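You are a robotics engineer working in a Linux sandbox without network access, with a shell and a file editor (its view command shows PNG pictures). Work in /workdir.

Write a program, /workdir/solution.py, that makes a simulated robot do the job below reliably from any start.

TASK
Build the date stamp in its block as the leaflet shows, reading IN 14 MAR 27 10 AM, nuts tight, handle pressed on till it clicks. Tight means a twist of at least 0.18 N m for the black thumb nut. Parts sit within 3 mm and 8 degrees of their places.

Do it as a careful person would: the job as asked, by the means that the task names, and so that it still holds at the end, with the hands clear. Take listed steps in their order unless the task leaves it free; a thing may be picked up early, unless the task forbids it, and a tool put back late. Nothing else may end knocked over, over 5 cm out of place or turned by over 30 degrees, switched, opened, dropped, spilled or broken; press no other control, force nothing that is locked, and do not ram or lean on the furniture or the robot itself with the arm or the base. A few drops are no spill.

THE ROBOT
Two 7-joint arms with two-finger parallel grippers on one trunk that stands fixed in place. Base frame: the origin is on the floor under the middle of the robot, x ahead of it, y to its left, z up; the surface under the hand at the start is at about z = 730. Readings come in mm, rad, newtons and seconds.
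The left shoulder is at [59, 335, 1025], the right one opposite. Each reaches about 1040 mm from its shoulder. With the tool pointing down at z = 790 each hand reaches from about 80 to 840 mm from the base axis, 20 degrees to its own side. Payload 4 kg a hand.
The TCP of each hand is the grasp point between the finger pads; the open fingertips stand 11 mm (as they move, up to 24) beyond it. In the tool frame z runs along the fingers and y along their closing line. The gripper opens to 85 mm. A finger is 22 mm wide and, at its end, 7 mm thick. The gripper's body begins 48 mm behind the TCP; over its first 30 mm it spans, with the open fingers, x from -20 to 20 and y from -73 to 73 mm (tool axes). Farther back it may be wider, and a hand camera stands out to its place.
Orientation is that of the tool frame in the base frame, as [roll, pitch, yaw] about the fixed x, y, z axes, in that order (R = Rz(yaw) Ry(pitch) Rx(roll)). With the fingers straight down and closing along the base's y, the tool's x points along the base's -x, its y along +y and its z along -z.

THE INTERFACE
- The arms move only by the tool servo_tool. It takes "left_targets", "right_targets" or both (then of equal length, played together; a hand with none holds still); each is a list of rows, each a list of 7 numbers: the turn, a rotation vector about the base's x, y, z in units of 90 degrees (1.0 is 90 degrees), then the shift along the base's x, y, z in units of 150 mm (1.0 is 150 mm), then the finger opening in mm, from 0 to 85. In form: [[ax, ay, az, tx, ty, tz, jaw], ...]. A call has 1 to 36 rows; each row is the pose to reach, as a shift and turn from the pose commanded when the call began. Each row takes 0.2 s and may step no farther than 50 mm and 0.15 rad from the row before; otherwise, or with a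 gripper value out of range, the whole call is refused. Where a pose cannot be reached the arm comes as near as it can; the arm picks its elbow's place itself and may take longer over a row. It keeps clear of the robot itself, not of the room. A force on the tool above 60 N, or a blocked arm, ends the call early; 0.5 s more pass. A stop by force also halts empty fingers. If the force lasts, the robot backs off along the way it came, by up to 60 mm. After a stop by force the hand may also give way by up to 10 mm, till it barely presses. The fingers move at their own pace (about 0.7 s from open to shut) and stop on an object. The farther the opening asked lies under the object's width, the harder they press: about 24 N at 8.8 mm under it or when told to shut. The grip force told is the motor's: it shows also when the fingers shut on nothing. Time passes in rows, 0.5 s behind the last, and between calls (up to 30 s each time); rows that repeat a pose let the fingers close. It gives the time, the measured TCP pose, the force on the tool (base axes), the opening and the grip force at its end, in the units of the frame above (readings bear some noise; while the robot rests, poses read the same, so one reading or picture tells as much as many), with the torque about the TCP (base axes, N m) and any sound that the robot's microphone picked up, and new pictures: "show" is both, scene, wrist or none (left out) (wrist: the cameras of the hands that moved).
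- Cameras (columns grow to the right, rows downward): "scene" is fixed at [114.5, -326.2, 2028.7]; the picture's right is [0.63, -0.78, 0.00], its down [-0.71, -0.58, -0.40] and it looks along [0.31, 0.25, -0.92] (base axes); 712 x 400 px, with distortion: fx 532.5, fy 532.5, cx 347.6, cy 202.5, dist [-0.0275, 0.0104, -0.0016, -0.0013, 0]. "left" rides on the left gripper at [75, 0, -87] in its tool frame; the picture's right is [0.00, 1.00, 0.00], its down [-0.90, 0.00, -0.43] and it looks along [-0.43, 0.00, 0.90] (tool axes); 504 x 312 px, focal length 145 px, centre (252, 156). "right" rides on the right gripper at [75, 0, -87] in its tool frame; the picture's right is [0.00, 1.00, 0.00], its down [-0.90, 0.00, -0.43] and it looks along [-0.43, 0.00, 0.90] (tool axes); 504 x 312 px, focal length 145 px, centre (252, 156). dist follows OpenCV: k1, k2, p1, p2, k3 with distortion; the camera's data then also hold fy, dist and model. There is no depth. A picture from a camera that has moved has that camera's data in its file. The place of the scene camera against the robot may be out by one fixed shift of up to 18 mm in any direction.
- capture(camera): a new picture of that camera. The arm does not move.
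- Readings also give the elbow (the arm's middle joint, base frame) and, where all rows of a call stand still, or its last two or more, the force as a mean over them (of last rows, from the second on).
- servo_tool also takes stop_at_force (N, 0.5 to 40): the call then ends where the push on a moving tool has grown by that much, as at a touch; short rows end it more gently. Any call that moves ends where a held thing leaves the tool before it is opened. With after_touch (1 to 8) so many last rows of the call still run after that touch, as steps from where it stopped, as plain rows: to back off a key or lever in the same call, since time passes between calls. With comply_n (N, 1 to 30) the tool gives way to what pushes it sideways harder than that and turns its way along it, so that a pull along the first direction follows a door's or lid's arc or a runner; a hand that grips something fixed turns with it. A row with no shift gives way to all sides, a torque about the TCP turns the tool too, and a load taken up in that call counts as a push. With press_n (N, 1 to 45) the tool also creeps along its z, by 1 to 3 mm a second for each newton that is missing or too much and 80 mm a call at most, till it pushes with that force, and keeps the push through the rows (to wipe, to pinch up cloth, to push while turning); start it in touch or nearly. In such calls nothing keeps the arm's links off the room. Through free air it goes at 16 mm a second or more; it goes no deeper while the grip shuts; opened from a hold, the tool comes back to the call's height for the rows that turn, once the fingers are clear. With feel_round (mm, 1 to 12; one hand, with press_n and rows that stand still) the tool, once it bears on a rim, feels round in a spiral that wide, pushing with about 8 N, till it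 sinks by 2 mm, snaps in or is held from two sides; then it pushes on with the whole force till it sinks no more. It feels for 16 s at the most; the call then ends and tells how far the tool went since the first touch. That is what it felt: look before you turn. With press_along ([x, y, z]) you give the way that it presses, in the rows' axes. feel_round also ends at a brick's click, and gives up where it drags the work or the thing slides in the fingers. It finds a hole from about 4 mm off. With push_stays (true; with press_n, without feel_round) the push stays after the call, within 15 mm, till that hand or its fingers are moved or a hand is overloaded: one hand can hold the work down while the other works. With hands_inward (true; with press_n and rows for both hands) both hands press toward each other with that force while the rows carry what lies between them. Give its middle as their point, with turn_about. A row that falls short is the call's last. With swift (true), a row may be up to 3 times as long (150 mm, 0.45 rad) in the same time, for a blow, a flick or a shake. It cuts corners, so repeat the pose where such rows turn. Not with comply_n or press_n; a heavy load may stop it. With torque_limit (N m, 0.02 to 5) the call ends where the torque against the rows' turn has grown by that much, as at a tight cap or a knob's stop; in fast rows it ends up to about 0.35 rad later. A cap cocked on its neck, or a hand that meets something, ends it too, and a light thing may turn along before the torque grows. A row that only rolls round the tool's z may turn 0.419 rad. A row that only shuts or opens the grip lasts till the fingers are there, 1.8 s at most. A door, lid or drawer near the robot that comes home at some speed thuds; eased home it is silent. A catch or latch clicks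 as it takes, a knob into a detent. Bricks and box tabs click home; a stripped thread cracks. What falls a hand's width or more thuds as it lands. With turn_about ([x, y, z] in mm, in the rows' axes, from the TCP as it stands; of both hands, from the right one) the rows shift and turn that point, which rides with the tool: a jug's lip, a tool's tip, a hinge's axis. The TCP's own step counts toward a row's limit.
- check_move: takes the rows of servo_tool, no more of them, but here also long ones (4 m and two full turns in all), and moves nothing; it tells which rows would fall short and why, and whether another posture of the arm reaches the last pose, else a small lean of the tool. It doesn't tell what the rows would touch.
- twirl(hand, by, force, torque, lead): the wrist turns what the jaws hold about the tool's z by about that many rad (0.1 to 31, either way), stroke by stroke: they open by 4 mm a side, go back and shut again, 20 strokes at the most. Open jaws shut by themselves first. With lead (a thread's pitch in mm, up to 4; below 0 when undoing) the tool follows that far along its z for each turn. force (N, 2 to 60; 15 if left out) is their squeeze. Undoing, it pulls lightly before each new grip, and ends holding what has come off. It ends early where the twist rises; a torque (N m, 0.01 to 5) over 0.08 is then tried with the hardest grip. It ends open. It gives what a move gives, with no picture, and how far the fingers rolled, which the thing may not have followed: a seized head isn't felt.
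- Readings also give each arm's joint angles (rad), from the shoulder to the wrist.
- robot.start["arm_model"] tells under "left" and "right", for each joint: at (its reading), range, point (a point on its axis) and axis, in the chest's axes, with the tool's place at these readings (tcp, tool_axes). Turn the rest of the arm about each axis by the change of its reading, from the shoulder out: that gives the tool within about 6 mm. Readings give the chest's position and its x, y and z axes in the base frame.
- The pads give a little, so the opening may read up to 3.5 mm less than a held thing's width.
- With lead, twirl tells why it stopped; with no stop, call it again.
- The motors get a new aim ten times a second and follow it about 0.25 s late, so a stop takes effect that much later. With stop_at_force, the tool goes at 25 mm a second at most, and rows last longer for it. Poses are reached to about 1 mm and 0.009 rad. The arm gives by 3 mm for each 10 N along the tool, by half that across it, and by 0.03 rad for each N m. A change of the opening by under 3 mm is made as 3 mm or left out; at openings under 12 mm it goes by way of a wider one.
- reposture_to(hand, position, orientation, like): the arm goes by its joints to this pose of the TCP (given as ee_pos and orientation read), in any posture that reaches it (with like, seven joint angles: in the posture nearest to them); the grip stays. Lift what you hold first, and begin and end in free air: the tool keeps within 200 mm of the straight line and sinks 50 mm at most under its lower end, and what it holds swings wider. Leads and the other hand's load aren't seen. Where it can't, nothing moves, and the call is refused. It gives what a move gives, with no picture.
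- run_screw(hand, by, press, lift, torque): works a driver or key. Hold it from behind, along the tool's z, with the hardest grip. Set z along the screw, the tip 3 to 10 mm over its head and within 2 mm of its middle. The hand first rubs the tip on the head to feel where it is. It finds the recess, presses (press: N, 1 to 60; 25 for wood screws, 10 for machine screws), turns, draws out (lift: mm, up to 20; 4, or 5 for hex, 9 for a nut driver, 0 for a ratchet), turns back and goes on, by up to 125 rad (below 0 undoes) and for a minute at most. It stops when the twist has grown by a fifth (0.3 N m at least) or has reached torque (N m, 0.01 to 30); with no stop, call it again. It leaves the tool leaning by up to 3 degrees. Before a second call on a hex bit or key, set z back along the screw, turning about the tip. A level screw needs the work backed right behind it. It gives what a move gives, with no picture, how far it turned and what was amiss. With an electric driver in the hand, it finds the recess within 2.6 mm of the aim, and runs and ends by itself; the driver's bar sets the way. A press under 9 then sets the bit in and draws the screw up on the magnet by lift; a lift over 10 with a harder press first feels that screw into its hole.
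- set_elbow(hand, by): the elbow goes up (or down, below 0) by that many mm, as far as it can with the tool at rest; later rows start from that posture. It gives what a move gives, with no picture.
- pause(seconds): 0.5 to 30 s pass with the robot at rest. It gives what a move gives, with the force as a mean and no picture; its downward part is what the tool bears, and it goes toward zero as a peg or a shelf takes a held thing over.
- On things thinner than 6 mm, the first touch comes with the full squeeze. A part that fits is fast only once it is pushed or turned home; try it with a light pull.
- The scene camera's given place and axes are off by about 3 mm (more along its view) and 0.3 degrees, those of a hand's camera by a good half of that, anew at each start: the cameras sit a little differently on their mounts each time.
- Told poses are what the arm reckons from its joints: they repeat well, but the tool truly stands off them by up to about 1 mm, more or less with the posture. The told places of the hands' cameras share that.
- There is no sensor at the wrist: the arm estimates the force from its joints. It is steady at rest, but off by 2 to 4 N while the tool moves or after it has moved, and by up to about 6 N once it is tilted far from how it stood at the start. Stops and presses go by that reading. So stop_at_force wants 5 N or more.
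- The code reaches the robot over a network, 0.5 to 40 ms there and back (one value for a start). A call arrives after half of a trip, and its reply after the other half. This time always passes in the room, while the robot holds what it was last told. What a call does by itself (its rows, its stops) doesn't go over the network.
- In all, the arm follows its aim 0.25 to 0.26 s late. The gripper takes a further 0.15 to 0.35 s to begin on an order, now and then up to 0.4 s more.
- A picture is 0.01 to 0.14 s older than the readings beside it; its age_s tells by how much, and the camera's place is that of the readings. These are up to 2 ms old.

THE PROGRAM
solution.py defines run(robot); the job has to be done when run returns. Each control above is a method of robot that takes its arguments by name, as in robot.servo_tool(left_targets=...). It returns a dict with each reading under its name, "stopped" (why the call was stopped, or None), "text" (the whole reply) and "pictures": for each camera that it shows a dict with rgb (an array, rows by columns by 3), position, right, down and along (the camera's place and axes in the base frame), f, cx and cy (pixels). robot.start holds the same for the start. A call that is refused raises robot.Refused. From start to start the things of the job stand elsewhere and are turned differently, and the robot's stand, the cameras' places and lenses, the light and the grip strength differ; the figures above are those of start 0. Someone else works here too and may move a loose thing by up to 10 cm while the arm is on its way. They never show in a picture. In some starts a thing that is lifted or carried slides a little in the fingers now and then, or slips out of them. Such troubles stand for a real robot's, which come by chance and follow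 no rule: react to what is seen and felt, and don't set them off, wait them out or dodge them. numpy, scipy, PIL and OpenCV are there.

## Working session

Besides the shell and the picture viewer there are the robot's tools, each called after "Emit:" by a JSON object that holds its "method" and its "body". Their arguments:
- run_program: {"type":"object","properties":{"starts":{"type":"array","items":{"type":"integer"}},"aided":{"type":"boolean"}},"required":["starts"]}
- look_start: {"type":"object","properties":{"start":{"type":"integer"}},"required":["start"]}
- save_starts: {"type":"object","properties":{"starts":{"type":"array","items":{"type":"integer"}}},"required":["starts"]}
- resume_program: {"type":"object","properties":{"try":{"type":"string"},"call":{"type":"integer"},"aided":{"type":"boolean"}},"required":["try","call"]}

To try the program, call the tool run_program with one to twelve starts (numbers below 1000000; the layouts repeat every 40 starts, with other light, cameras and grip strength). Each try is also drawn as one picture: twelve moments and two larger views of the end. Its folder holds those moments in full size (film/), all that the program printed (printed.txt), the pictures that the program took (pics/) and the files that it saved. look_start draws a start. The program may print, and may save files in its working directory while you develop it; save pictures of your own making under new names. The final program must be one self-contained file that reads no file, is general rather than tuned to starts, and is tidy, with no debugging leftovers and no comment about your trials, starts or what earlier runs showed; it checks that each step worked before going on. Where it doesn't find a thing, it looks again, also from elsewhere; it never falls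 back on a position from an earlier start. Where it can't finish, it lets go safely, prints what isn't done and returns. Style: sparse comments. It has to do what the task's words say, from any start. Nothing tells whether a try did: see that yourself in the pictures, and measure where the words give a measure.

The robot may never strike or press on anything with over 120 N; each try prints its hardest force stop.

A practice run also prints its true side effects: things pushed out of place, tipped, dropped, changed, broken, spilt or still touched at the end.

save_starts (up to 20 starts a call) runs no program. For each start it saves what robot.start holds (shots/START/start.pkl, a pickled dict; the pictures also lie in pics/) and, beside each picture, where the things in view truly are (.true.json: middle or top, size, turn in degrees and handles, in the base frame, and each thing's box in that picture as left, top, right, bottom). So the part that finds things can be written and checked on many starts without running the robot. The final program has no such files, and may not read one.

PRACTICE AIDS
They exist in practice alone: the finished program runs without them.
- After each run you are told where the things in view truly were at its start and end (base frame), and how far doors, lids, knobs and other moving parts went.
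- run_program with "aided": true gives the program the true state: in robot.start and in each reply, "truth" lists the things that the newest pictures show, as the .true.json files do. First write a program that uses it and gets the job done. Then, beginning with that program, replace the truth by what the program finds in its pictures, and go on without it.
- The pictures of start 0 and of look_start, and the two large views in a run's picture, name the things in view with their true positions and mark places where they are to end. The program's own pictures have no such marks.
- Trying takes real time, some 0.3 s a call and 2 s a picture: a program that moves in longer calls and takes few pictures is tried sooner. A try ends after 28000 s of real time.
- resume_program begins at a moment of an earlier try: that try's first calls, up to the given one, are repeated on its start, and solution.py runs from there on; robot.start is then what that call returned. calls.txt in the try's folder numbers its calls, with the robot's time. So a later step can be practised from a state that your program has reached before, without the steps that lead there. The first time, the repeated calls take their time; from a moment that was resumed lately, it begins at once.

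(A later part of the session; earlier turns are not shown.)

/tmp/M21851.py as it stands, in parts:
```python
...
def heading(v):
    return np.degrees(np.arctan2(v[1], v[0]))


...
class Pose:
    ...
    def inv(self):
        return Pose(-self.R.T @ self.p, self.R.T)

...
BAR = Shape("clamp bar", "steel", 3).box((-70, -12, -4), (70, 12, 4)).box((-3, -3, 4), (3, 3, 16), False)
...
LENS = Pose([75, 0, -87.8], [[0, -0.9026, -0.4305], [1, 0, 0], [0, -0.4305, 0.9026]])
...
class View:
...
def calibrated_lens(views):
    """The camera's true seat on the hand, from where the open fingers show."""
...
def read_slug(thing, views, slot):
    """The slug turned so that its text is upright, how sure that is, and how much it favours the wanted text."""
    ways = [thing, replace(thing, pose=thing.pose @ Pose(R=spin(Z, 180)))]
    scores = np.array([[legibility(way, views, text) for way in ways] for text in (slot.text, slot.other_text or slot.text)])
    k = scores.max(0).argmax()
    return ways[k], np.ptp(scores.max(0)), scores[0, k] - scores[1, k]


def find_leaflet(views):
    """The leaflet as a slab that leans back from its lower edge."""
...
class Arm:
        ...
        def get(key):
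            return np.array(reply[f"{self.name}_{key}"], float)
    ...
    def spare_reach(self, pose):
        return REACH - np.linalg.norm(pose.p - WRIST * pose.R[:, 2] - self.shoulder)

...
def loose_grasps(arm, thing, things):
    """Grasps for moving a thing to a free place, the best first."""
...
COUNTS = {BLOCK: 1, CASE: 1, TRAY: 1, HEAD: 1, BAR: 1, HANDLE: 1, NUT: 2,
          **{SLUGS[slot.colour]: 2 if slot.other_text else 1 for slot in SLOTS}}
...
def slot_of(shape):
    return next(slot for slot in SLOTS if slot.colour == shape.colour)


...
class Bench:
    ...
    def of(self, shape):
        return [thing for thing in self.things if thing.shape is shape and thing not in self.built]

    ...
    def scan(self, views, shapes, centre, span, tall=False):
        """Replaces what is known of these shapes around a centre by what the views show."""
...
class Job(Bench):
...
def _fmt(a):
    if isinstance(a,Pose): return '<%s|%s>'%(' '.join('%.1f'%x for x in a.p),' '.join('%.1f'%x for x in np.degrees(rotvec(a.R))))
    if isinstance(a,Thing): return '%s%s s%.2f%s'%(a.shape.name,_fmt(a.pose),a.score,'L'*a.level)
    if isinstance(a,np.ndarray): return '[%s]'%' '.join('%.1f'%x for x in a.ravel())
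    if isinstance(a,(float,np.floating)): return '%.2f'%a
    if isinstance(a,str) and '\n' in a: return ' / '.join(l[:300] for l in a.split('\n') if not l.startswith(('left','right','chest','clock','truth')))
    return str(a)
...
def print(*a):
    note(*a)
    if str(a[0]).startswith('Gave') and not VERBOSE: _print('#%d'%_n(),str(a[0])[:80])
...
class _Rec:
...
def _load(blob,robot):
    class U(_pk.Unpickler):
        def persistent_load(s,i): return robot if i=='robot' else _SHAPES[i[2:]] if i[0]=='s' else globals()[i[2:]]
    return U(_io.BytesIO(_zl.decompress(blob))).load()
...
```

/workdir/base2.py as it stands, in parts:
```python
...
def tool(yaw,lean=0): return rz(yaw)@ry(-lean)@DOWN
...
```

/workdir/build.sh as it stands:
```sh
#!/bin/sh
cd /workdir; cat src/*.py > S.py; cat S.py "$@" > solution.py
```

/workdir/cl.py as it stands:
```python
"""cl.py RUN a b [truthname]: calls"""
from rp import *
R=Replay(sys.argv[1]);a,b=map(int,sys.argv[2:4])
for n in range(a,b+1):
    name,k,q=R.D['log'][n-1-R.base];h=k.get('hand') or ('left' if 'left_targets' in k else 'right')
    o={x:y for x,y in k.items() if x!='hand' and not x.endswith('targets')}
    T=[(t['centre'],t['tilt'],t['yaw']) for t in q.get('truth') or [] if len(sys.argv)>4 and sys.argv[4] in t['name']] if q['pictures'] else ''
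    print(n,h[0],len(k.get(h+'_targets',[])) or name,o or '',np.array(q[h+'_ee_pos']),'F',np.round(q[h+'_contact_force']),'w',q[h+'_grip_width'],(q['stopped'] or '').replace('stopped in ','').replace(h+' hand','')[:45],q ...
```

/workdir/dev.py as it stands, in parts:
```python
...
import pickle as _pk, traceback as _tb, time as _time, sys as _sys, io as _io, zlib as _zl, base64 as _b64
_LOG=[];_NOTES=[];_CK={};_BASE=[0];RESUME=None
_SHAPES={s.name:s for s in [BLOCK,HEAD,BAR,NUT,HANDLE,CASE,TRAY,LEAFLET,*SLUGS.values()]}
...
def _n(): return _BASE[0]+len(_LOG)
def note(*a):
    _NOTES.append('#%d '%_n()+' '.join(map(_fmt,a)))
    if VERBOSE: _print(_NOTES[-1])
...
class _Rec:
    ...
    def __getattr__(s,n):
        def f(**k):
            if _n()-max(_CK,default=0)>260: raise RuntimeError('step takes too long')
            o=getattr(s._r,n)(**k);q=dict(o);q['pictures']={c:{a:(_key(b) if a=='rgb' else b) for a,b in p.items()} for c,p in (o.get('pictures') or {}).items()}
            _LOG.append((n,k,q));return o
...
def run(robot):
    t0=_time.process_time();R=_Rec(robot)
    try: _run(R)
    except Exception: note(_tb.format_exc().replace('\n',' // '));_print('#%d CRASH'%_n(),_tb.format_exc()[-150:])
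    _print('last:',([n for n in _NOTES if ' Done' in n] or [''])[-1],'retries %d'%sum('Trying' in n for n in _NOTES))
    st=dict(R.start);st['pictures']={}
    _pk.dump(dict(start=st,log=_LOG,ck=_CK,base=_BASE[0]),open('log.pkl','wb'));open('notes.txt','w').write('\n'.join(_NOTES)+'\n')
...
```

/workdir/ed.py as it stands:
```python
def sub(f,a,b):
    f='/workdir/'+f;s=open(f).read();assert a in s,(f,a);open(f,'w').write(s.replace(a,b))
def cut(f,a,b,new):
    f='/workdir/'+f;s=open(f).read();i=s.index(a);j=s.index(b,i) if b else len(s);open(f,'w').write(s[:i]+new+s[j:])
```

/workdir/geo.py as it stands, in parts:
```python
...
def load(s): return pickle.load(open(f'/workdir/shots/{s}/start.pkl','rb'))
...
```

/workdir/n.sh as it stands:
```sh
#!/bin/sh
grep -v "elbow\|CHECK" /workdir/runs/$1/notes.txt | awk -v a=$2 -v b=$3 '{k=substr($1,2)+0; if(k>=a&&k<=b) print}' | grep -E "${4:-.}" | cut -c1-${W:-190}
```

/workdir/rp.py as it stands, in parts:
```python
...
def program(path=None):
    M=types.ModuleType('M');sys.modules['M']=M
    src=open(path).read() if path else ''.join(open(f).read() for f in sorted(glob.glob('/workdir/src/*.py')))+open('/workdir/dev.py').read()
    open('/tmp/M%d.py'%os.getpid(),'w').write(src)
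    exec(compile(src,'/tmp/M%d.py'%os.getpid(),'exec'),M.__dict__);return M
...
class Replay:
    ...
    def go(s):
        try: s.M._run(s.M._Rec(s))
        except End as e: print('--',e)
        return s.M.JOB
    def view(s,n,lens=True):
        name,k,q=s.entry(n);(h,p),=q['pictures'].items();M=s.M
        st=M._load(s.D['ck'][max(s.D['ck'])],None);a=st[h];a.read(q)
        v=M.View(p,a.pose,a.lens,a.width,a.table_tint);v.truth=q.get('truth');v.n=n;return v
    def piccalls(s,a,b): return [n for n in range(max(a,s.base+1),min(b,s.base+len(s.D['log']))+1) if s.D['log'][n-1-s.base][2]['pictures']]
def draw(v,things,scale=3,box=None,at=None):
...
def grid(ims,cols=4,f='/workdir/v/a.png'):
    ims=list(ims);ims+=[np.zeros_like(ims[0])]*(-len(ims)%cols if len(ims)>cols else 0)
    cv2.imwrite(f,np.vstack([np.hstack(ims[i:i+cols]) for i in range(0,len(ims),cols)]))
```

```bash
cd /workdir; W=230 ./n.sh 024_start1 523 660; python cl.py 024_start1 523 560 bar
```

```text
#523 confirm orange slug <-0.2 -0.3 0.7|-0.0 -2.1 0.7> 0.63 True 0.27 0.15
#523 head <0.3 -0.1 0.0|-0.0 -0.0 0.1> 0.66
#523 Done: the slug AM.
#535 examined right clamp bar<757.5 -347.6 738.8|20.4 20.6 88.0> s0.46 -> clamp bar<757.3 -347.7 739.4|21.0 20.8 88.2> s0.64
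#546 examined left clamp bar<757.3 -347.7 739.4|21.0 20.8 88.2> s0.64 -> clamp bar<759.9 -349.7 738.7|24.7 24.2 88.1> s0.54
#563 examined right clamp bar<759.9 -349.7 738.7|24.7 24.2 88.1> s0.54 -> clamp bar<757.3 -348.0 739.6|21.2 20.8 88.2> s0.63
#573 examined left clamp bar<757.3 -348.0 739.6|21.2 20.8 88.2> s0.63 -> clamp bar<759.6 -349.1 738.9|24.7 24.3 87.9> s0.52
#587 examined right clamp bar<759.6 -349.1 738.9|24.7 24.3 87.9> s0.52 -> clamp bar<757.4 -348.0 739.4|21.1 20.7 88.2> s0.64
#599 examined left clamp bar<757.4 -348.0 739.4|21.1 20.7 88.2> s0.64 -> clamp bar<760.0 -349.6 738.7|24.4 24.3 87.6> s0.55
#613 examined right clamp bar<760.0 -349.6 738.7|24.4 24.3 87.6> s0.55 -> clamp bar<757.3 -348.0 739.3|21.2 20.9 88.2> s0.64
#623 examined left clamp bar<757.3 -348.0 739.3|21.2 20.9 88.2> s0.64 -> clamp bar<760.1 -349.8 738.4|24.5 24.5 87.4> s0.57
#637 examined right clamp bar<760.1 -349.8 738.4|24.5 24.5 87.4> s0.57 -> clamp bar<757.4 -348.0 739.5|21.2 20.9 88.1> s0.64
#649 examined left clamp bar<757.4 -348.0 739.5|21.2 20.9 88.1> s0.64 -> clamp bar<759.1 -349.1 739.5|24.8 24.5 87.8> s0.53
#649 Trying again: the clamp bar could not be taken.
523 r 1 {'show': 'wrist'} [689.  -94.4 800.2] F [-1.  2.  0.] w 85.1   [([761.0, -348.0, 745.0], 29, 90.0)]
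524 r 9  [ 758.1 -347.3  800.1] F [-0.  1. -1.] w 85.1   
525 r 1 {'show': 'wrist'} [ 757.2 -348.3  799.8] F [ 0.  2. -1.] w 85.1   [([761.0, -348.0, 745.0], 29, 90.0)]
526 r 7  [ 757.6 -348.2  796.4] F [-0.  0.  0.] w 85.1   
527 r 1 {'show': 'wrist'} [ 757.6 -347.9  796.8] F [-0.  0.  0.] w 85.1   [([761.0, -348.0, 745.0], 29, 90.0)]
528 r 12  [ 756.9 -348.6  800. ] F [0. 1. 1.] w 85.1   
529 r 1 {'show': 'wrist'} [ 757.1 -348.   799.5] F [-0.  1.  1.] w 85.1   [([761.0, -348.0, 745.0], 29, 90.0)]
530 r 4  [ 757.3 -347.9  800.5] F [ 1.  0. -1.] w 85.1   
531 r set_elbow {'by': 27.24049449514996} [ 757.2 -347.9  800.4] F [-0.  1. -0.] w 85.1   
532 r 4  [ 757.4 -347.9  797.2] F [-1.  1.  0.] w 85.1   
533 r set_elbow {'by': 31.620835750979268} [ 758.3 -347.7  798.2] F [-2.  2.  0.] w 85.1   
534 r 1  [ 756.1 -347.9  795.8] F [-2.  2. -0.] w 85.1   
535 r 1 {'show': 'wrist'} [ 756.4 -347.9  796. ] F [-2.  2. -0.] w 85.1   [([761.0, -348.0, 745.0], 29, 90.0)]
536 r 11  [ 368.8 -480.1  948.5] F [-0.  1. -0.] w 85.1   
537 l 18  [ 576.3 -170.1  797.7] F [-1. -0. -1.] w 85.1   
538 l 1 {'show': 'wrist'} [ 576.4 -170.1  797.8] F [-1. -0. -1.] w 85.1   [([761.0, -348.0, 745.0], 29, 90.0)]
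539 l 6  [ 576.  -169.6  798. ] F [-1.  1. -0.] w 85.1   
540 l 1 {'show': 'wrist'} [ 575.9 -169.8  798. ] F [-1.  1. -1.] w 85.1   [([761.0, -348.0, 745.0], 29, 90.0)]
541 l 5  [ 575.8 -169.9  797.5] F [-1.  0. -1.] w 85.1   
542 l 1 {'show': 'wrist'} [ 575.8 -169.9  797.6] F [-1.  0. -1.] w 85.1   [([761.0, -348.0, 745.0], 29, 90.0)]
543 l 3  [ 575.9 -170.1  797.9] F [-1.  0. -1.] w 85.1   
544 l set_elbow {'by': 14.674512417155256} [ 576.2 -169.6  797.4] F [-1.  2.  0.] w 85.1   
545 l 1  [ 574.9 -169.2  796.2] F [-1.  1.  0.] w 85.1   
546 l 1 {'show': 'wrist'} [ 574.8 -169.5  796.6] F [-1.  2. -0.] w 85.1   [([761.0, -348.0, 745.0], 29, 90.0)]
547 l 20  [416.7 331.1 914.7] F [-0.  2. -0.] w 85.1   
548 l 6  [369.8 479.7 950. ] F [ 0.  2. -1.] w 85.1   
549 r 11  [ 759.  -349.4  796. ] F [-0.  1. -1.] w 85.1   
550 r 1 {'show': 'wrist'} [ 759.  -349.5  796. ] F [-0.  1. -1.] w 85.1   [([761.0, -348.0, 745.0], 29, 90.0)]
551 r 7  [ 759.8 -349.4  798.7] F [-1.  3.  0.] w 85.1   
552 r set_elbow {'by': 27.127809901067167} [ 759.6 -349.4  798.5] F [-1.  1.  1.] w 85.1   
553 r 1  [ 759.5 -349.9  800.5] F [0. 1. 0.] w 85.1   
554 r 1 {'show': 'wrist'} [ 759.5 -349.9  800.5] F [-0.  1.  0.] w 85.1   [([761.0, -348.0, 745.0], 29, 90.0)]
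555 r 3  [ 759.6 -349.9  799.6] F [-1.  2.  0.] w 85.1   
556 r 1  [ 759.6 -350.6  798.6] F [ 0.  1. -0.] w 85.1   
557 r set_elbow {'by': 21.594894248235278} [ 759.8 -350.1  799.1] F [-0.  1.  0.] w 85.1   
558 r 8  [ 760.  -349.3  797.3] F [0. 2. 0.] w 85.1   
559 r 1 {'show': 'wrist'} [ 760.  -349.6  797.2] F [0. 2. 0.] w 85.1   [([761.0, -348.0, 745.0], 29, 90.0)]
560 r 7  [ 759.9 -349.6  800.1] F [0. 1. 2.] w 85.1   
```

```bash
cd /workdir; export OMP_NUM_THREADS=1; cat > t_a.py <<'E'
from rp import *
R=Replay('024_start1',523,stop=535);J=R.go();M=R.M
globals().update({k:v for k,v in M.__dict__.items() if k[0]!='_' and k not in('print',)})
for t in J.things: print(M._fmt(t))
b=J.of(BAR)[0]
grid([draw(R.view(n),[b],3,80) for n in R.piccalls(524,535)])
print([ (t['name'],t['centre'],t['tilt'],t['yaw'],t['size']) for t in R.view(535).truth if t['centre'][1]<-200])
g=loose_grasps(J.right,b,J.things);print(len(g))
for x in g[:10]: print(M._fmt(x.tool),x.cost,J.right.spare_reach(x.tool))
E
python t_a.py
```

```text
#523 CHECKPOINT
#531 elbow <-0.3 -0.3 0.1|0.1 0.1 0.0> [-2.2 68.5 -2.2 34.3 2.0 77.3 90.9] [-6.0 69.7 -18.1 33.6 17.2 78.3 85.7] 
#533 elbow <-0.6 0.5 -1.2|-0.1 -0.0 0.2> [-3.1 68.7 -6.2 34.8 5.8 76.7 134.3] [-4.9 69.3 -13.3 34.2 12.7 77.2 131.9] 
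#535 examined right clamp bar<757.5 -347.6 738.8|20.4 20.6 88.0> s0.46 -> clamp bar<757.3 -347.7 739.4|21.0 20.8 88.2> s0.64
-- end of log
leaflet<834.0 -132.0 730.0|-23.2 28.2 -98.2> s1.00
type case<657.8 140.9 734.0|-0.0 0.0 -89.9> s0.65L
board<657.3 -319.7 734.0|0.0 0.0 -89.9> s0.42L
handle<622.1 -371.9 753.7|-25.6 93.1 87.5> s0.71
nut<695.3 -387.7 744.0|0.0 0.0 2.5> s0.69L
nut<567.3 -260.6 744.1|-0.0 0.0 -2.8> s0.65L
yellow slug<625.4 212.4 753.7|-0.0 0.0 90.4> s0.84L
green slug<689.1 104.2 753.8|-0.0 0.0 91.5> s0.81L
orange slug<625.7 140.4 753.7|0.0 -0.0 -90.0> s0.77L
block<688.4 -92.7 740.0|-0.0 -0.0 82.9> s0.58L
head<689.3 -93.2 752.0|-0.0 -0.0 83.0> s1.00L
red slug<683.8 -137.7 759.0|-0.0 -0.0 83.0> s1.00L
white slug<689.2 176.4 753.9|0.0 -0.0 89.8> s0.82L
white slug<685.8 -121.6 759.0|-0.0 -0.0 83.0> s1.00L
yellow slug<688.2 -101.7 759.0|-0.0 -0.0 83.0> s1.00L
blue slug<690.7 -81.6 759.0|-0.0 -0.0 83.0> s1.00L
green slug<692.7 -65.7 759.0|-0.0 -0.0 83.0> s1.00L
orange slug<694.6 -49.6 759.0|-0.0 -0.0 83.0> s1.00L
clamp bar<757.3 -347.7 739.4|21.0 20.8 88.2> s0.64
[('clamp bar', [761.0, -348.0, 745.0], 29, 90.0, [140.0, 24.0, 20.0]), ('black thumb nut', [567.0, -261.0, 744.0], 0, 28.0, [26.0, 26.0, 12.0]), ('black thumb nut', [695.0, -388.0, 744.0], 0, 121.0, [26.0, 26.0, 12.0]), ('stamp handle', [622.0, -372.0, 753.0], 84, -33.0, [34.0, 34.0, 69.0]), ('stamp board', [657.0, -320.0, 738.0], 0, -90.0, [200.0, 190.0, 16.0])]
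0
```

View /workdir/v/a.png

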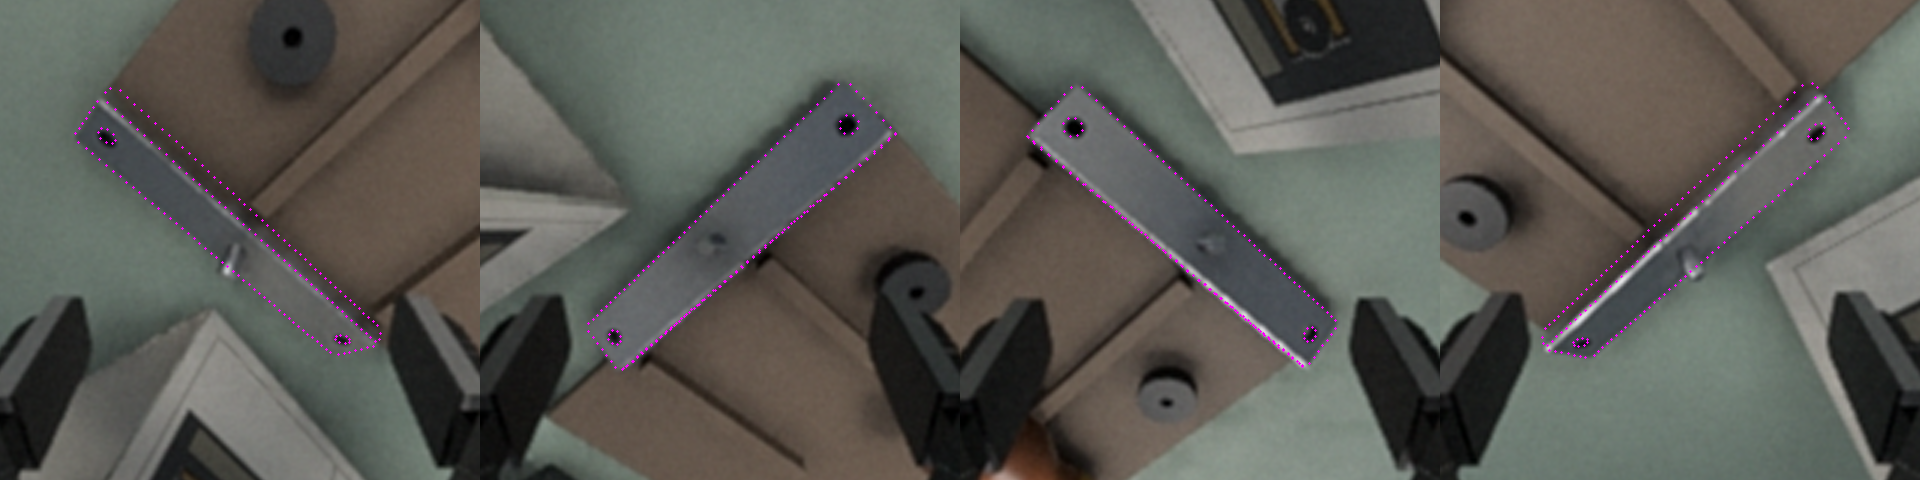

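```bash
cd /workdir; cat truth.py | head -30; python - <<'E'
import json,glob
for s in range(40):
    T={}
    for f in glob.glob('shots/%d/pics/*.true.json'%s):
        d=json.load(open(f)); d=d if isinstance(d,list) else d.get('things',d)
        for t in d: T[(t['name'],tuple(t['centre']))]=t
    print(s,'; '.join('%s %s t%d y%d'%(t['name'].replace('black thumb ','').replace('stamp ','')[:14],[int(x) for x in t['centre']],t['tilt'],t['yaw']) for t in T.values() if (t.get('tilt',0)>4 and 'handle' not in t['name'] and 'leaf' not in t['name'] and 'slug' not in t['name']) or 'clamp' in t['name']))
E
```

```text
import json
def truth(s):
    T={}
    for c in ['scene','left','right']:
        for t in json.load(open(f'/workdir/shots/{s}/pics/000_{c}.true.json'))['things']:
            T[(t['name'],tuple(t['centre']))]=t
    return [t for k,t in sorted(T.items())]
0 clamp bar [652, -268, 756] t0 y-67
1 head [628, -250, 767] t7 y117; clamp bar [761, -348, 745] t29 y90
2 head [605, -356, 771] t7 y95; clamp bar [513, -320, 748] t0 y126; nut [713, -394, 741] t51 y46
3 head [678, -455, 767] t7 y-159; clamp bar [577, -320, 748] t0 y55; nut [756, -359, 741] t49 y-74
4 clamp bar [672, -220, 756] t0 y-90; nut [503, -165, 738] t21 y160
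5 clamp bar [722, -320, 756] t0 y-90; nut [761, -378, 738] t20 y-93; nut [581, -211, 738] t20 y-100
6 head [584, -305, 764] t6 y-167; clamp bar [582, -421, 748] t6 y27; nut [573, -366, 741] t40 y129
7 head [654, -148, 765] t7 y74; clamp bar [732, -231, 756] t0 y-87
8 clamp bar [539, -234, 748] t0 y-97; nut [673, -159, 740] t41 y33
9 head [702, -277, 770] t7 y89; clamp bar [769, -334, 756] t0 y-95
10 clamp bar [677, -260, 756] t0 y-86
11 clamp bar [643, -188, 750] t7 y90
12 clamp bar [672, -324, 749] t7 y-105
13 clamp bar [708, -220, 756] t0 y-89; nut [560, -329, 741] t50 y-63
14 head [584, -203, 765] t6 y-39; clamp bar [730, -347, 748] t0 y-16; nut [553, -218, 738] t20 y55
15 head [640, -285, 765] t5 y9; clamp bar [776, -311, 756] t0 y-88; nut [642, -208, 740] t42 y-16; nut [746, -417, 741] t45 y-5
16 head [675, -370, 763] t7 y77; clamp bar [783, -268, 756] t0 y-116
17 head [588, -360, 766] t6 y-7; clamp bar [582, -257, 750] t6 y149; nut [673, -213, 740] t38 y46; nut [663, -426, 741] t41 y50
18 head [646, -461, 765] t7 y93; clamp bar [721, -380, 756] t0 y-92
19 head [661, -265, 769] t7 y97; clamp bar [717, -404, 748] t0 y16
20 clamp bar [745, -338, 756] t0 y105
21 clamp bar [704, -529, 748] t7 y86
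22 head [577, -338, 767] t21 y-44; clamp bar [672, -370, 756] t0 y-90; nut [596, -263, 740] t38 y2; nut [651, -476, 741] t39 y-179
23 clamp bar [681, -326, 756] t0 y-98
24 clamp bar [672, -270, 756] t0 y-90; nut [505, -203, 740] t38 y-140
25 head [544, -216, 759] t18 y91; clamp bar [740, -177, 749] t7 y-110
26 clamp bar [773, -304, 756] t0 y-95; nut [636, -213, 740] t39 y-11; nut [747, -429, 738] t19 y90
27 clamp bar [654, -384, 756] t0 y-116
28 head [545, -354, 766] t6 y-20; clamp bar [715, -379, 744] t22 y90; nut [583, -314, 741] t43 y20; nut [667, -526, 741] t41 y-108
29 clamp bar [706, -369, 756] t0 y-93
30 head [568, -280, 768] t5 y38; clamp bar [644, -153, 740] t0 y2; nut [709, -238, 740] t41 y-99
31 clamp bar [726, -474, 748] t7 y-89
32 clamp bar [746, -364, 756] t0 y-84
33 clamp bar [714, -394, 744] t23 y88
34 head [511, -194, 762] t6 y146; clamp bar [678, -296, 756] t0 y-93; nut [564, -182, 738] t20 y175
35 head [563, -254, 759] t21 y-90; clamp bar [760, -354, 754] t11 y176
36 clamp bar [508, -383, 748] t6 y-3
37 clamp bar [766, -189, 756] t0 y94
38 clamp bar [810, -484, 751] t9 y-52
39 clamp bar [766, -383, 756] t0 y-89
```

```bash
cd /workdir; export OMP_NUM_THREADS=1; cat runs/024_start5/pics/041_right.json; echo; cat > t_b.py <<'E'
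from rp import *
import json,faulthandler,time
faulthandler.dump_traceback_later(200,exit=True)
M=program();globals().update({k:v for k,v in M.__dict__.items() if k[0]!='_' and k not in('print',)})
st=pickle.load(open('shots/5/start.pkl','rb'))
class Rb: start=st;Refused=Exception
J=Job(Rb);views=[]
for arm in (J.left,J.right):
    own=[]
    for f in sorted(glob.glob('runs/024_start5/pics/*_%s.json'%arm.name))[1:]:
        d=json.load(open(f));d['rgb']=np.array(Image.open(f[:-4]+'png'))[:,:,:3]
        cam=Pose(d['position'],np.array([d['right'],d['down'],d['along']]).T);tool=cam@LENS.inv();U,_,V=np.linalg.svd(tool.R);tool.R=U@V
        v=View(d,tool,LENS,85,arm.table_tint);arm.table_tint=v.table_tint if arm.table_tint is None else arm.table_tint;own.append(v)
    arm.lens=calibrated_lens(own)
    for v in own: v.camera=v.tool@arm.lens
    views+=own
t0=time.time();J.things+=find_leaflet(views)
for s in COUNTS:
    J.scan(views,[s],np.array([620,-100]),np.array([280,590]));print(s.name,round(time.time()-t0,1),[M._fmt(t) for t in J.of(s)],flush=True)
for t in J.things:
    if t.shape.slug and t.upright: print(read_slug(t,views,slot_of(t.shape))[1:],flush=True)
E
python t_b.py 2>&1 | cut -c1-200
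```

```text
{"position": [679.1, -155.5, 952.4], "right": [0.3187, 0.9478, -0.0027], "down": [0.8561, -0.2866, 0.4298], "along": [0.4067, -0.1393, -0.9029], "f": 145.2, "cx": 252.0, "cy": 156.0, "age_s": 0.047}
block 0.4 ['block<611.0 -85.9 740.0|0.0 -0.0 -7.9> s0.55L']
type case 0.6 ['type case<658.2 139.6 734.0|-0.0 0.0 89.9> s0.78L']
board 1.0 ['board<628.0 139.6 734.0|-0.0 0.0 -90.1> s0.44L']
head 2.4 ['head<661.7 -319.8 754.0|0.0 0.0 -90.0> s0.75L']
clamp bar 3.8 ['clamp bar<722.1 -319.1 749.2|-0.0 0.0 90.0> s0.78L']
handle 5.3 ['handle<580.6 -299.3 753.7|-55.9 73.9 65.4> s0.76']
nut 6.4 ['nut<760.5 -377.5 737.9|0.9 19.8 4.8> s0.56', 'nut<580.8 -211.0 738.2|-19.8 -2.7 -17.4> s0.46']
red slug 7.6 []
white slug 10.3 ['white slug<661.9 106.4 753.9|-0.0 0.0 88.9> s0.83L', 'white slug<689.8 175.4 753.6|0.0 0.0 89.7> s0.79L']
yellow slug 12.4 ['yellow slug<626.1 211.4 753.6|-0.0 -0.0 91.3> s0.82L', 'yellow slug<577.9 -325.7 750.0|-56.2 5.7 159.0> s0.42']
blue slug 13.5 ['blue slug<650.0 273.8 737.6|-25.5 87.3 25.5> s0.83L']
green slug 15.5 ['green slug<731.9 261.1 736.7|-75.6 64.9 75.6> s0.82L', 'green slug<690.1 103.3 753.0|0.0 -0.0 89.3> s0.75L']
orange slug 17.5 ['orange slug<625.9 139.4 753.7|0.0 -0.0 91.0> s0.77L']
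(np.float32(0.55206853), np.float32(0.33747852))
(np.float32(0.40401512), np.float32(-0.24417222))
(np.float32(0.27496898), np.float32(-0.0813297))
(np.float32(0.24596119), np.float32(-0.37270463))
(np.float32(0.2678193), np.float32(-0.09173417))
```

```bash
cd /workdir; ls runs/024_start2/pics | grep png | head -24 | tr '\n' ' '; echo; head -45 runs/024_start2/calls.txt | tr '\n' ';'; echo; cat runs/024_start5/calls.txt | tr '\n' ';'; echo; python cl.py 024_start2 1 45 | cut -c1-60 | grep -v "^.* 1 {'show" | head -30; ls runs/024_start5/film
```

```text
000_left.png 000_right.png 000_scene.png 006_left.png 008_left.png 011_left.png 013_left.png 015_left.png 018_left.png 020_left.png 023_left.png 027_right.png 029_right.png 032_right.png 034_right.png 037_right.png 039_right.png 042_right.png 044_right.png 046_right.png 049_right.png 057_right.png 059_right.png 062_right.png 
1 1.3 s servo_tool;2 3.1 s set_elbow;3 5.2 s servo_tool;4 7.2 s servo_tool;5 7.9 s servo_tool;6 9.3 s servo_tool;7 10.1 s servo_tool;8 11.4 s servo_tool;9 12.2 s servo_tool;10 13.6 s servo_tool;11 14.3 s servo_tool;12 15.7 s servo_tool;13 16.5 s servo_tool;14 17.6 s servo_tool;15 18.4 s servo_tool;16 19.8 s servo_tool;17 20.5 s servo_tool;18 21.9 s servo_tool;19 22.6 s servo_tool;20 26.4 s servo_tool;21 29.7 s servo_tool;22 31.2 s servo_tool;23 32.6 s servo_tool;24 33.4 s servo_tool;25 34.7 s servo_tool;26 35.5 s servo_tool;27 36.9 s servo_tool;28 37.6 s servo_tool;29 40.2 s servo_tool;30 41.8 s servo_tool;31 43.1 s servo_tool;32 43.9 s servo_tool;33 45.3 s servo_tool;34 46.0 s servo_tool;35 47.4 s servo_tool;36 48.1 s servo_tool;37 49.5 s servo_tool;38 50.5 s servo_tool;39 53.0 s servo_tool;40 54.0 s servo_tool;41 55.6 s servo_tool;42 58.0 s set_elbow;43 59.8 s servo_tool;44 62.5 s set_elbow;45 63.5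 s servo_tool;
1 3.1 s servo_tool;2 4.8 s servo_tool;3 5.5 s servo_tool;4 6.9 s servo_tool;5 7.6 s servo_tool;6 8.9 s servo_tool;7 9.6 s servo_tool;8 11.7 s servo_tool;9 13.2 s servo_tool;10 14.5 s servo_tool;11 15.2 s servo_tool;12 16.3 s servo_tool;13 17.0 s servo_tool;14 18.4 s servo_tool;15 19.1 s servo_tool;16 21.3 s servo_tool;17 22.7 s servo_tool;18 25.6 s servo_tool;19 28.9 s servo_tool;20 30.3 s servo_tool;21 31.7 s servo_tool;22 32.4 s servo_tool;23 33.7 s servo_tool;24 34.4 s servo_tool;25 35.8 s servo_tool;26 36.5 s servo_tool;27 38.4 s servo_tool;28 39.1 s servo_tool;29 40.4 s servo_tool;30 41.1 s servo_tool;31 42.5 s servo_tool;32 43.2 s servo_tool;33 44.7 s servo_tool;34 45.4 s servo_tool;
1 r 1  [ 471.1 -273.7 1044.7] F [ 1. -2. -1.] w 85.3   
2 r set_elbow {'by': 38.83954943848198} [ 471.1 -273.5 1045.
3 r 8  [ 370.5 -480.2  949.5] F [ 1. -2.  0.] w 85.3   
4 l 7  [570.1 340.3 865.3] F [-0.  1.  1.] w 85.3   
6 l 4  [570.3 210.4 865.3] F [-0.  1.  1.] w 85.3   
8 l 4  [569.9  79.9 864.7] F [2. 1. 1.] w 85.3   
10 l 4  [569.8 -49.7 864.3] F [1. 1. 1.] w 85.3   
12 l 3  [680.2 -11.4 864. ] F [1. 1. 1.] w 85.3   
14 l 3  [726.   87.7 864.6] F [-1. -0.  1.] w 85.3   
16 l 4  [749.9 209.7 865.4] F [ 0. -0.  1.] w 85.3   
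18 l 4  [749.6 339.6 865.2] F [ 0. -0.  0.] w 85.3   
20 l 11  [370.5 480.  950. ] F [ 1. -0.  1.] w 85.3   
21 r 10  [ 569.8 -181.   865.8] F [ 1. -2.  0.] w 85.3   
23 r 4  [ 570.2 -309.9  865.3] F [ 1. -1. -0.] w 85.3   
25 r 4  [ 570.3 -440.5  864.6] F [ 1. -1. -0.] w 85.3   
27 r 4  [ 570.8 -570.7  865.1] F [ 1. -1. -0.] w 85.3   
29 r 5  [ 730.9 -564.4  865.7] F [-0. -1. -1.] w 85.3   
31 r 4  [ 750.  -440.3  864.5] F [ 1. -2. -1.] w 85.3   
33 r 4  [ 750.4 -310.6  865.2] F [ 0. -2. -0.] w 85.3   
35 r 4  [ 750.1 -181.3  864.6] F [ 2. -4. -0.] w 85.3   
37 r 4  [662.7 -77.8 798. ] F [ 1. -2. -1.] w 85.3   
39 r 6  [661.8 -77.  796.8] F [ 0. -2. -2.] w 85.3   
41 r 1  [661.8 -77.2 796.9] F [ 1. -1. -1.] w 85.3   
42 r set_elbow {'by': 56.169172090159236} [662.3 -77.3 797.7
43 r 4  [661.7 -77.5 795.7] F [-0. -2. -2.] w 85.3   
44 r set_elbow {'by': 62.51141317750853} [662.  -77.2 796.2]
45 r 1  [662.  -77.2 797.2] F [ 1. -2. -1.] w 85.3   
00_0s.png
01_6s.png
02_6s.png
03_12s.png
04_17s.png
05_23s.png
06_23s.png
07_29s.png
08_34s.png
09_40s.png
10_40s.png
11_45s.png
```

```bash
cd /workdir; python - <<'E'
from ed import *
sub('dev.py',"            o=getattr(s._r,n)(**k);q=dict(o)","            _fh.cancel_dump_traceback_later();_t=_time.process_time()-_T[0]\n            if _t>40: note('slow',_t)\n            if _n()>=MAXCALLS: raise RuntimeError('enough')\n            o=getattr(s._r,n)(**k);_T[0]=_time.process_time();_fh.dump_traceback_later(900,exit=True,file=_HANG[0]);q=dict(o)")
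sub('dev.py',"_LOG=[];","import faulthandler as _fh\n_HANG=[_sys.__stderr__];_T=[_time.process_time()];MAXCALLS=10**6\n_LOG=[];")
sub('dev.py',"    t0=_time.process_time();R=_Rec(robot)","    R=_Rec(robot);_HANG[0]=open('hang.txt','w')")
sub('dev.py',"    st=dict(R.start)","    _fh.cancel_dump_traceback_later();st=dict(R.start)")
E
echo "MAXCALLS=75" > /tmp/x.py; ./build.sh dev.py /tmp/x.py; diff <(head -1665 solution.py) <(head -1665 runs/024_start5/solution.py) && echo same
```

```text
same
```

Emit:
{"method": "run_program", "body": {"starts": [5], "aided": true}}

```text
start 5: the program ran to its end; ended at 124 s after 75 calls; force stops 0; side effects: none; picture: runs/025_start5/film.png
truly, at the start (base frame, mm): setting block middle [610.0, -85.0, 740.0], turned -8.0 degrees; stamp head middle [662.0, -320.0, 771.0], turned -90.0 degrees; red type slug middle [558.0, 81.0, 736.0], turned -156.0 degrees; white type slug middle [661.0, 107.0, 753.0], turned -91.0 degrees; yellow type slug middle [577.0, 194.0, 742.0], turned 106.0 degrees; blue type slug middle [649.0, 274.0, 737.0], turned 65.0 degrees; green type slug middle [731.0, 262.0, 736.0], turned -134.0 degrees; orange type slug middle [552.0, 122.0, 737.0], turned 113.0 degrees; clamp bar middle [722.0, -320.0, 756.0], turned -90.0 degrees; black thumb nut middle [761.0, -378.0, 738.0], turned -93.0 degrees; black thumb nut middle [581.0, -211.0, 738.0], turned -100.0 degrees; stamp handle middle [581.0, -299.0, 754.0], turned -102.0 degrees; orange type slug middle [625.0, 140.0, 753.0], turned -90.0 degrees; yellow type slug middle [625.0, 212.0, 753.0], turned -90.0 degrees; type case middle [657.0, 140.0, 739.0], turned -90.0 degrees; white type slug middle [689.0, 176.0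, 753.0], turned -90.0 degrees
truly, at the end (base frame, mm): setting block middle [544.0, -82.0, 740.0], turned -7.0 degrees; stamp head middle [662.0, -320.0, 771.0], turned -90.0 degrees; red type slug middle [558.0, 81.0, 736.0], turned -156.0 degrees; white type slug middle [661.0, 107.0, 753.0], turned -91.0 degrees; yellow type slug middle [577.0, 194.0, 742.0], turned 106.0 degrees; blue type slug middle [649.0, 274.0, 737.0], turned 65.0 degrees; green type slug middle [731.0, 262.0, 736.0], turned -134.0 degrees; orange type slug middle [552.0, 122.0, 737.0], turned 113.0 degrees; clamp bar middle [722.0, -320.0, 756.0], turned -90.0 degrees; black thumb nut middle [761.0, -378.0, 738.0], turned -93.0 degrees; black thumb nut middle [581.0, -211.0, 738.0], turned -100.0 degrees; stamp handle middle [581.0, -299.0, 754.0], turned -102.0 degrees; green type slug middle [689.0, 104.0, 753.0], turned -90.0 degrees; orange type slug middle [625.0, 140.0, 753.0], turned -90.0 degrees; type case middle [657.0, 140.0, 739.0], turned -90.0 degrees; stamp board middle [657.0, -320.0, 738.0], turned -90.0 degrees
#75 CRASH ion.py", line 1698, in f
    if _n()>=MAXCALLS: raise RuntimeError('enough')
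                       ^^^^^^^^^^^^^^^^^^^^^^^^^^^^
RuntimeError: enough

last: #68 Done: a look at the table. retries 0
```

```bash
cd /workdir; cat runs/025_start5/notes.txt | grep -v elbow | cut -c1-200 | head; sed -n 28,40p runs/025_start5/calls.txt | tr '\n' ';'; md5sum runs/02[45]_start5/pics/0{03,41}*.png; cat runs/025_start5/pics/041_right.json; python -c "
import scipy,numpy,cv2;print(scipy.__version__,numpy.__version__,cv2.__version__,cv2.getNumThreads())"
```

```text
#0 CHECKPOINT
#34 missing red slug orange slug
#68 missing red slug orange slug
#68 Done: a look at the table.
#68 CHECKPOINT
#75 Traceback (most recent call last): //   File "solution.py", line 1727, in run //     try: _run(R) //          ~~~~^^^ //   File "solution.py", line 1660, in run //     job.retry(step) //     ~~~~~
28 35.9 s servo_tool;29 37.2 s servo_tool;30 37.9 s servo_tool;31 39.3 s servo_tool;32 40.0 s servo_tool;33 42.1 s servo_tool;34 43.5 s servo_tool;35 65.0 s servo_tool;36 67.7 s servo_tool;37 69.1 s servo_tool;38 70.5 s servo_tool;39 71.2 s servo_tool;40 72.5 s servo_tool;eeacea3089c172b6237baf9e7eddb9e0  runs/024_start5/pics/003_left.png
5c5dac81e32a5ab73446e393be5a6a89  runs/025_start5/pics/003_left.png
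d53af49c6935515358b4069d9d9a3d31  runs/024_start5/pics/041_right.png
66190901d18de31e9d9e2472de9de67d  runs/025_start5/pics/041_right.png
{"position": [679.1, -156.0, 952.5], "right": [0.3256, 0.9456, -0.0003], "down": [0.8546, -0.2941, 0.428], "along": [0.4045, -0.1396, -0.9038], "f": 145.2, "cx": 252.0, "cy": 156.0, "age_s": 0.041}1.16.1 2.3.5 4.12.0 2
```

```bash
cd /workdir; export OMP_NUM_THREADS=1; ./n.sh 024_start37 0 400; cat > t_a.py <<'E'
from rp import *
R=Replay('024_start37',0);M=R.M
ns=R.piccalls(1,20);print(ns)
ims=[]
for n in ns[:6]:
    v=R.view(n);ims.append(cv2.resize(v.rgb[:240,40:-40,::-1].astype(np.uint8),None,fx=1.5,fy=1.5,interpolation=cv2.INTER_CUBIC));print(v.table_tint)
grid(ims,3)
print([(t['name'][:9],t['centre'],t['tilt']) for t in R.view(ns[1]).truth])
E
python t_a.py
```

```text
#34 missing red slug white slug blue slug
#68 missing red slug white slug blue slug
#68 Done: a look at the table.
#78 examined right block<689.2 26.3 740.0|-0.0 0.0 -19.7> s0.62L -> block<688.9 25.9 740.0|-0.0 -0.0 -19.6> s0.56L
#96 examined right block<626.5 -7.8 740.0|-0.0 -0.0 -19.6> s0.56L -> block<650.7 -7.9 740.0|-0.0 -0.0 -12.0> s0.56L
#116 examined right block<622.7 -10.1 740.0|-0.0 -0.0 -12.0> s0.56L -> block<627.8 -8.4 740.0|-0.0 -0.0 -11.7> s0.55L
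#116 Done: the block.
#130 examined right head<646.2 -160.6 745.3|0.0 -0.0 21.4> s0.73L -> head<646.1 -160.3 746.9|0.0 -0.0 21.3> s0.56L
#137 gripped right head<0.2 0.0 21.1|180.0 -0.0 -0.2> s0.56L 0 34.00 34.10 <0.2 -0.0 -0.5|-0.1 0.1 -0.0> 
#140 hover head <-0.8 0.2 21.8|-180.0 -0.1 -0.1> <0.2 0.0 21.1|180.0 -0.0 -0.2> 0.73 <-0.3 0.1 -0.0|-0.0 0.0 0.1> 0.64
#146 lowered [0.7 0.3 0.9] [0.0 0.1 -2.1]
#161 confirm head <0.5 0.4 0.8|-0.2 0.2 0.3> 0.75 True 0 0
#161 head <0.5 0.5 0.0|0.0 0.0 0.2> 0.72
#161 Done: the head.
#331 Gave up, as the red slug was not found. Not done: the slug IN, the slug 14, the slug MAR, the slug 27, the slug 10, the slug AM, the clamp bar, the left nut, the right nut, tightening t
[3, 5, 7, 9, 11, 13, 15, 17, 20]
[-0.12 -0.07]
[-0.13 -0.07]
[-0.13 -0.07]
[-0.13 -0.07]
[-0.13 -0.07]
[-0.12 -0.07]
[('setting b', [689.0, 25.0, 740.0], 0), ('stamp hea', [646.0, -161.0, 763.0], 0), ('red type ', [616.0, 161.0, 736.0], 90), ('white typ', [607.0, 269.0, 737.0], 90), ('yellow ty', [770.0, 329.0, 753.0], 0), ('blue type', [623.0, 202.0, 737.0], 90), ('green typ', [678.0, 112.0, 736.0], 90), ('orange ty', [708.0, 276.0, 753.0], 0), ('clamp bar', [766.0, -189.0, 756.0], 0), ('black thu', [763.0, -314.0, 744.0], 0), ('black thu', [634.0, -246.0, 744.0], 0), ('stamp han', [643.0, -328.0, 751.0], 76), ('orange ty', [675.0, 240.0, 753.0], 0), ('yellow ty', [675.0, 312.0, 753.0], 0), ('type case', [707.0, 240.0, 739.0], 0), ('green typ', [739.0, 204.0, 753.0], 0)]
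```

View /workdir/v/a.png

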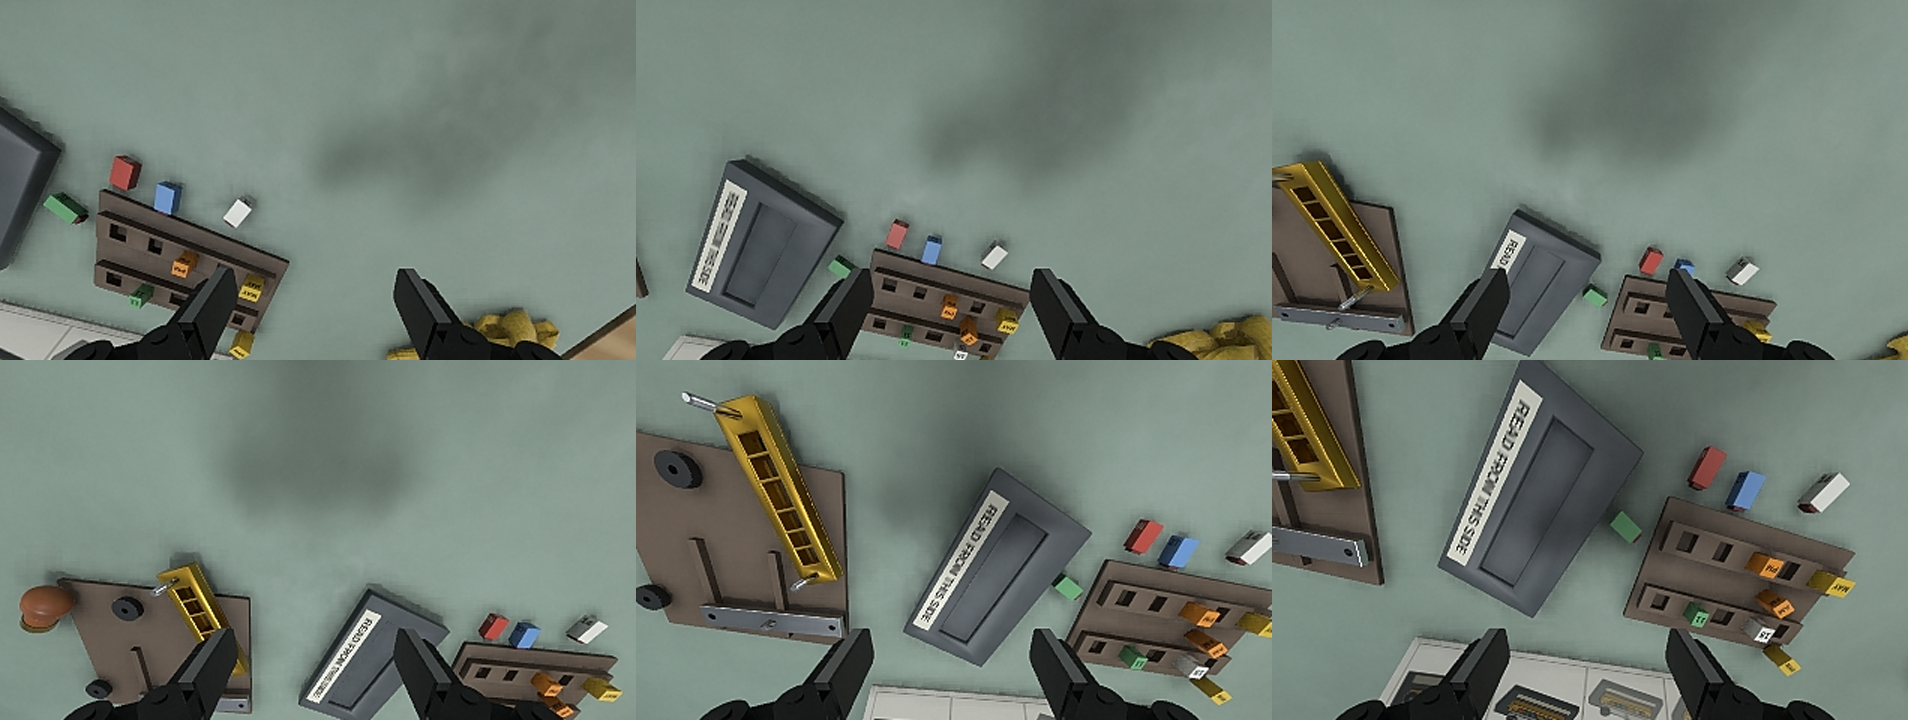

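```bash
cd /workdir; export OMP_NUM_THREADS=1; cat > t_a.py <<'E'
from rp import *
for run in sorted(glob.glob('runs/02[345]*')):
    if not os.path.exists(run+'/log.pkl'): continue
    D=pickle.load(open(run+'/log.pkl','rb'));M=globals().get('M') or program()
    k=sorted(D['ck'])[1];st=M._load(D['ck'][k],None)
    T={t['name']:t for n,_,q in D['log'][:k] for t in q.get('truth') or []}
    s=''
    for shape,name in ((M.TRAY,'stamp board'),(M.CASE,'type case'),(M.BLOCK,'setting block')):
        t=[t for t in st['things'] if t.shape is shape]
        s+=' | %s '%shape.name+(' '.join('s%.2f d%.0f a%.0f'%(x.score,np.linalg.norm(x.pose.p[:2]-T[name]['centre'][:2]),(M.heading(x.pose.R[:,0])-T[name]['yaw']+180)%360-180) for x in t) if name in T else '?')
    print(run[5:],k,s,[l.strip()[3:] for l in open(run+'/notes.txt') if 'missing ' in l][:2])
E
python t_a.py
```

```text
Traceback (most recent call last):
  File "/workdir/t_a.py", line 5, in <module>
    k=sorted(D['ck'])[1];st=M._load(D['ck'][k],None)
      ~~~~~~~~~~~~~~~^^^
IndexError: list index out of range
```

```bash
cd /workdir; export OMP_NUM_THREADS=1; sed -i "s/    k=sorted(D\['ck'\])\[1\];/    k=(sorted(D['ck'])*2)[len(D['ck'])>1];/" t_a.py; python t_a.py 2>&1 | cut -c1-210
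```

```text
023_start1 0  | board ? | type case ? | block ? []
023_start14 50  | board s0.53 d1 a0 | type case s0.65 d2 a-180 | block s0.53 d1 a-0 []
023_start15 40  | board s0.51 d1 a-0 | type case s0.80 d1 a-180 | block s0.50 d0 a0 []
023_start16 40  | board s0.54 d1 a-0 | type case s0.61 d2 a-0 | block s0.48 d2 a0 []
023_start2 0  | board ? | type case ? | block ? []
023_start26 40  | board s0.36 d0 a0 | type case s0.80 d1 a-0 | block s0.53 d1 a-0 []
023_start3 40  | board s0.45 d0 a0 | type case s0.65 d0 a180 | block s0.51 d0 a0 []
023_start4 76  | board s0.49 d2 a180 | type case s0.68 d1 a0 | block s0.61 d0 a0 []
023_start5 40  | board s0.41 d1 a0 | type case s0.73 d1 a180 | block s0.53 d1 a0 []
023_start6 42  | board s0.47 d1 a-0 | type case s0.63 d0 a-180 | block s0.55 d0 a-0 []
023_start8 40  | board s0.51 d1 a0 | type case s0.74 d1 a0 | block s0.55 d1 a0 []
023_start9 51  | board s0.49 d1 a-0 | type case s0.82 d0 a-0 | block s0.50 d0 a-0 []
024_start1 38  | board s0.42 d0 a0 | type case s0.65 d1 a0 | block s0.47 d0 a-0 []
024_start10 34  | board s0.49 d1 a-0 | type case s0.70 d0 a-180 | block s0.65 d1 a0 []
024_start11 34  | board s0.55 d1 a-0 | type case s0.72 d1 a180 | block s0.63 d1 a-0 []
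024_start12 38  | board s0.39 d0 a-0 | type case s0.66 d1 a180 | block s0.65 d1 a0 []
024_start13 68  | board s0.48 d1 a0 | type case s0.65 d1 a-0 | block s0.49 d0 a0 [' missing nut']
024_start14 36  | board s0.53 d1 a0 | type case s0.65 d1 a-180 | block s0.55 d1 a-0 []
024_start15 68  | board s0.52 d1 a180 | type case s0.80 d0 a-0 | block s0.48 d0 a0 [' missing handle', ' missing handle']
024_start16 34  | board s0.53 d0 a-0 | type case s0.55 d2 a-1 | block s0.47 d1 a0 []
024_start2 36  | board s0.44 d1 a0 | type case s0.56 d1 a-180 | block s0.48 d1 a-0 []
024_start37 68  | board s0.38 d462 a-0 | type case s0.72 d1 a-0 | block s0.62 d1 a0 [' missing red slug white slug blue slug', ' missing red slug white slug blue slug']
024_start7 36  | board s0.45 d1 a-0 | type case s0.66 d1 a0 | block s0.52 d1 a0 []
025_start5 68  | board s0.43 d461 a-0 | type case s0.75 d1 a180 | block s0.56 d1 a0 [' missing red slug orange slug', ' missing red slug orange slug']
```

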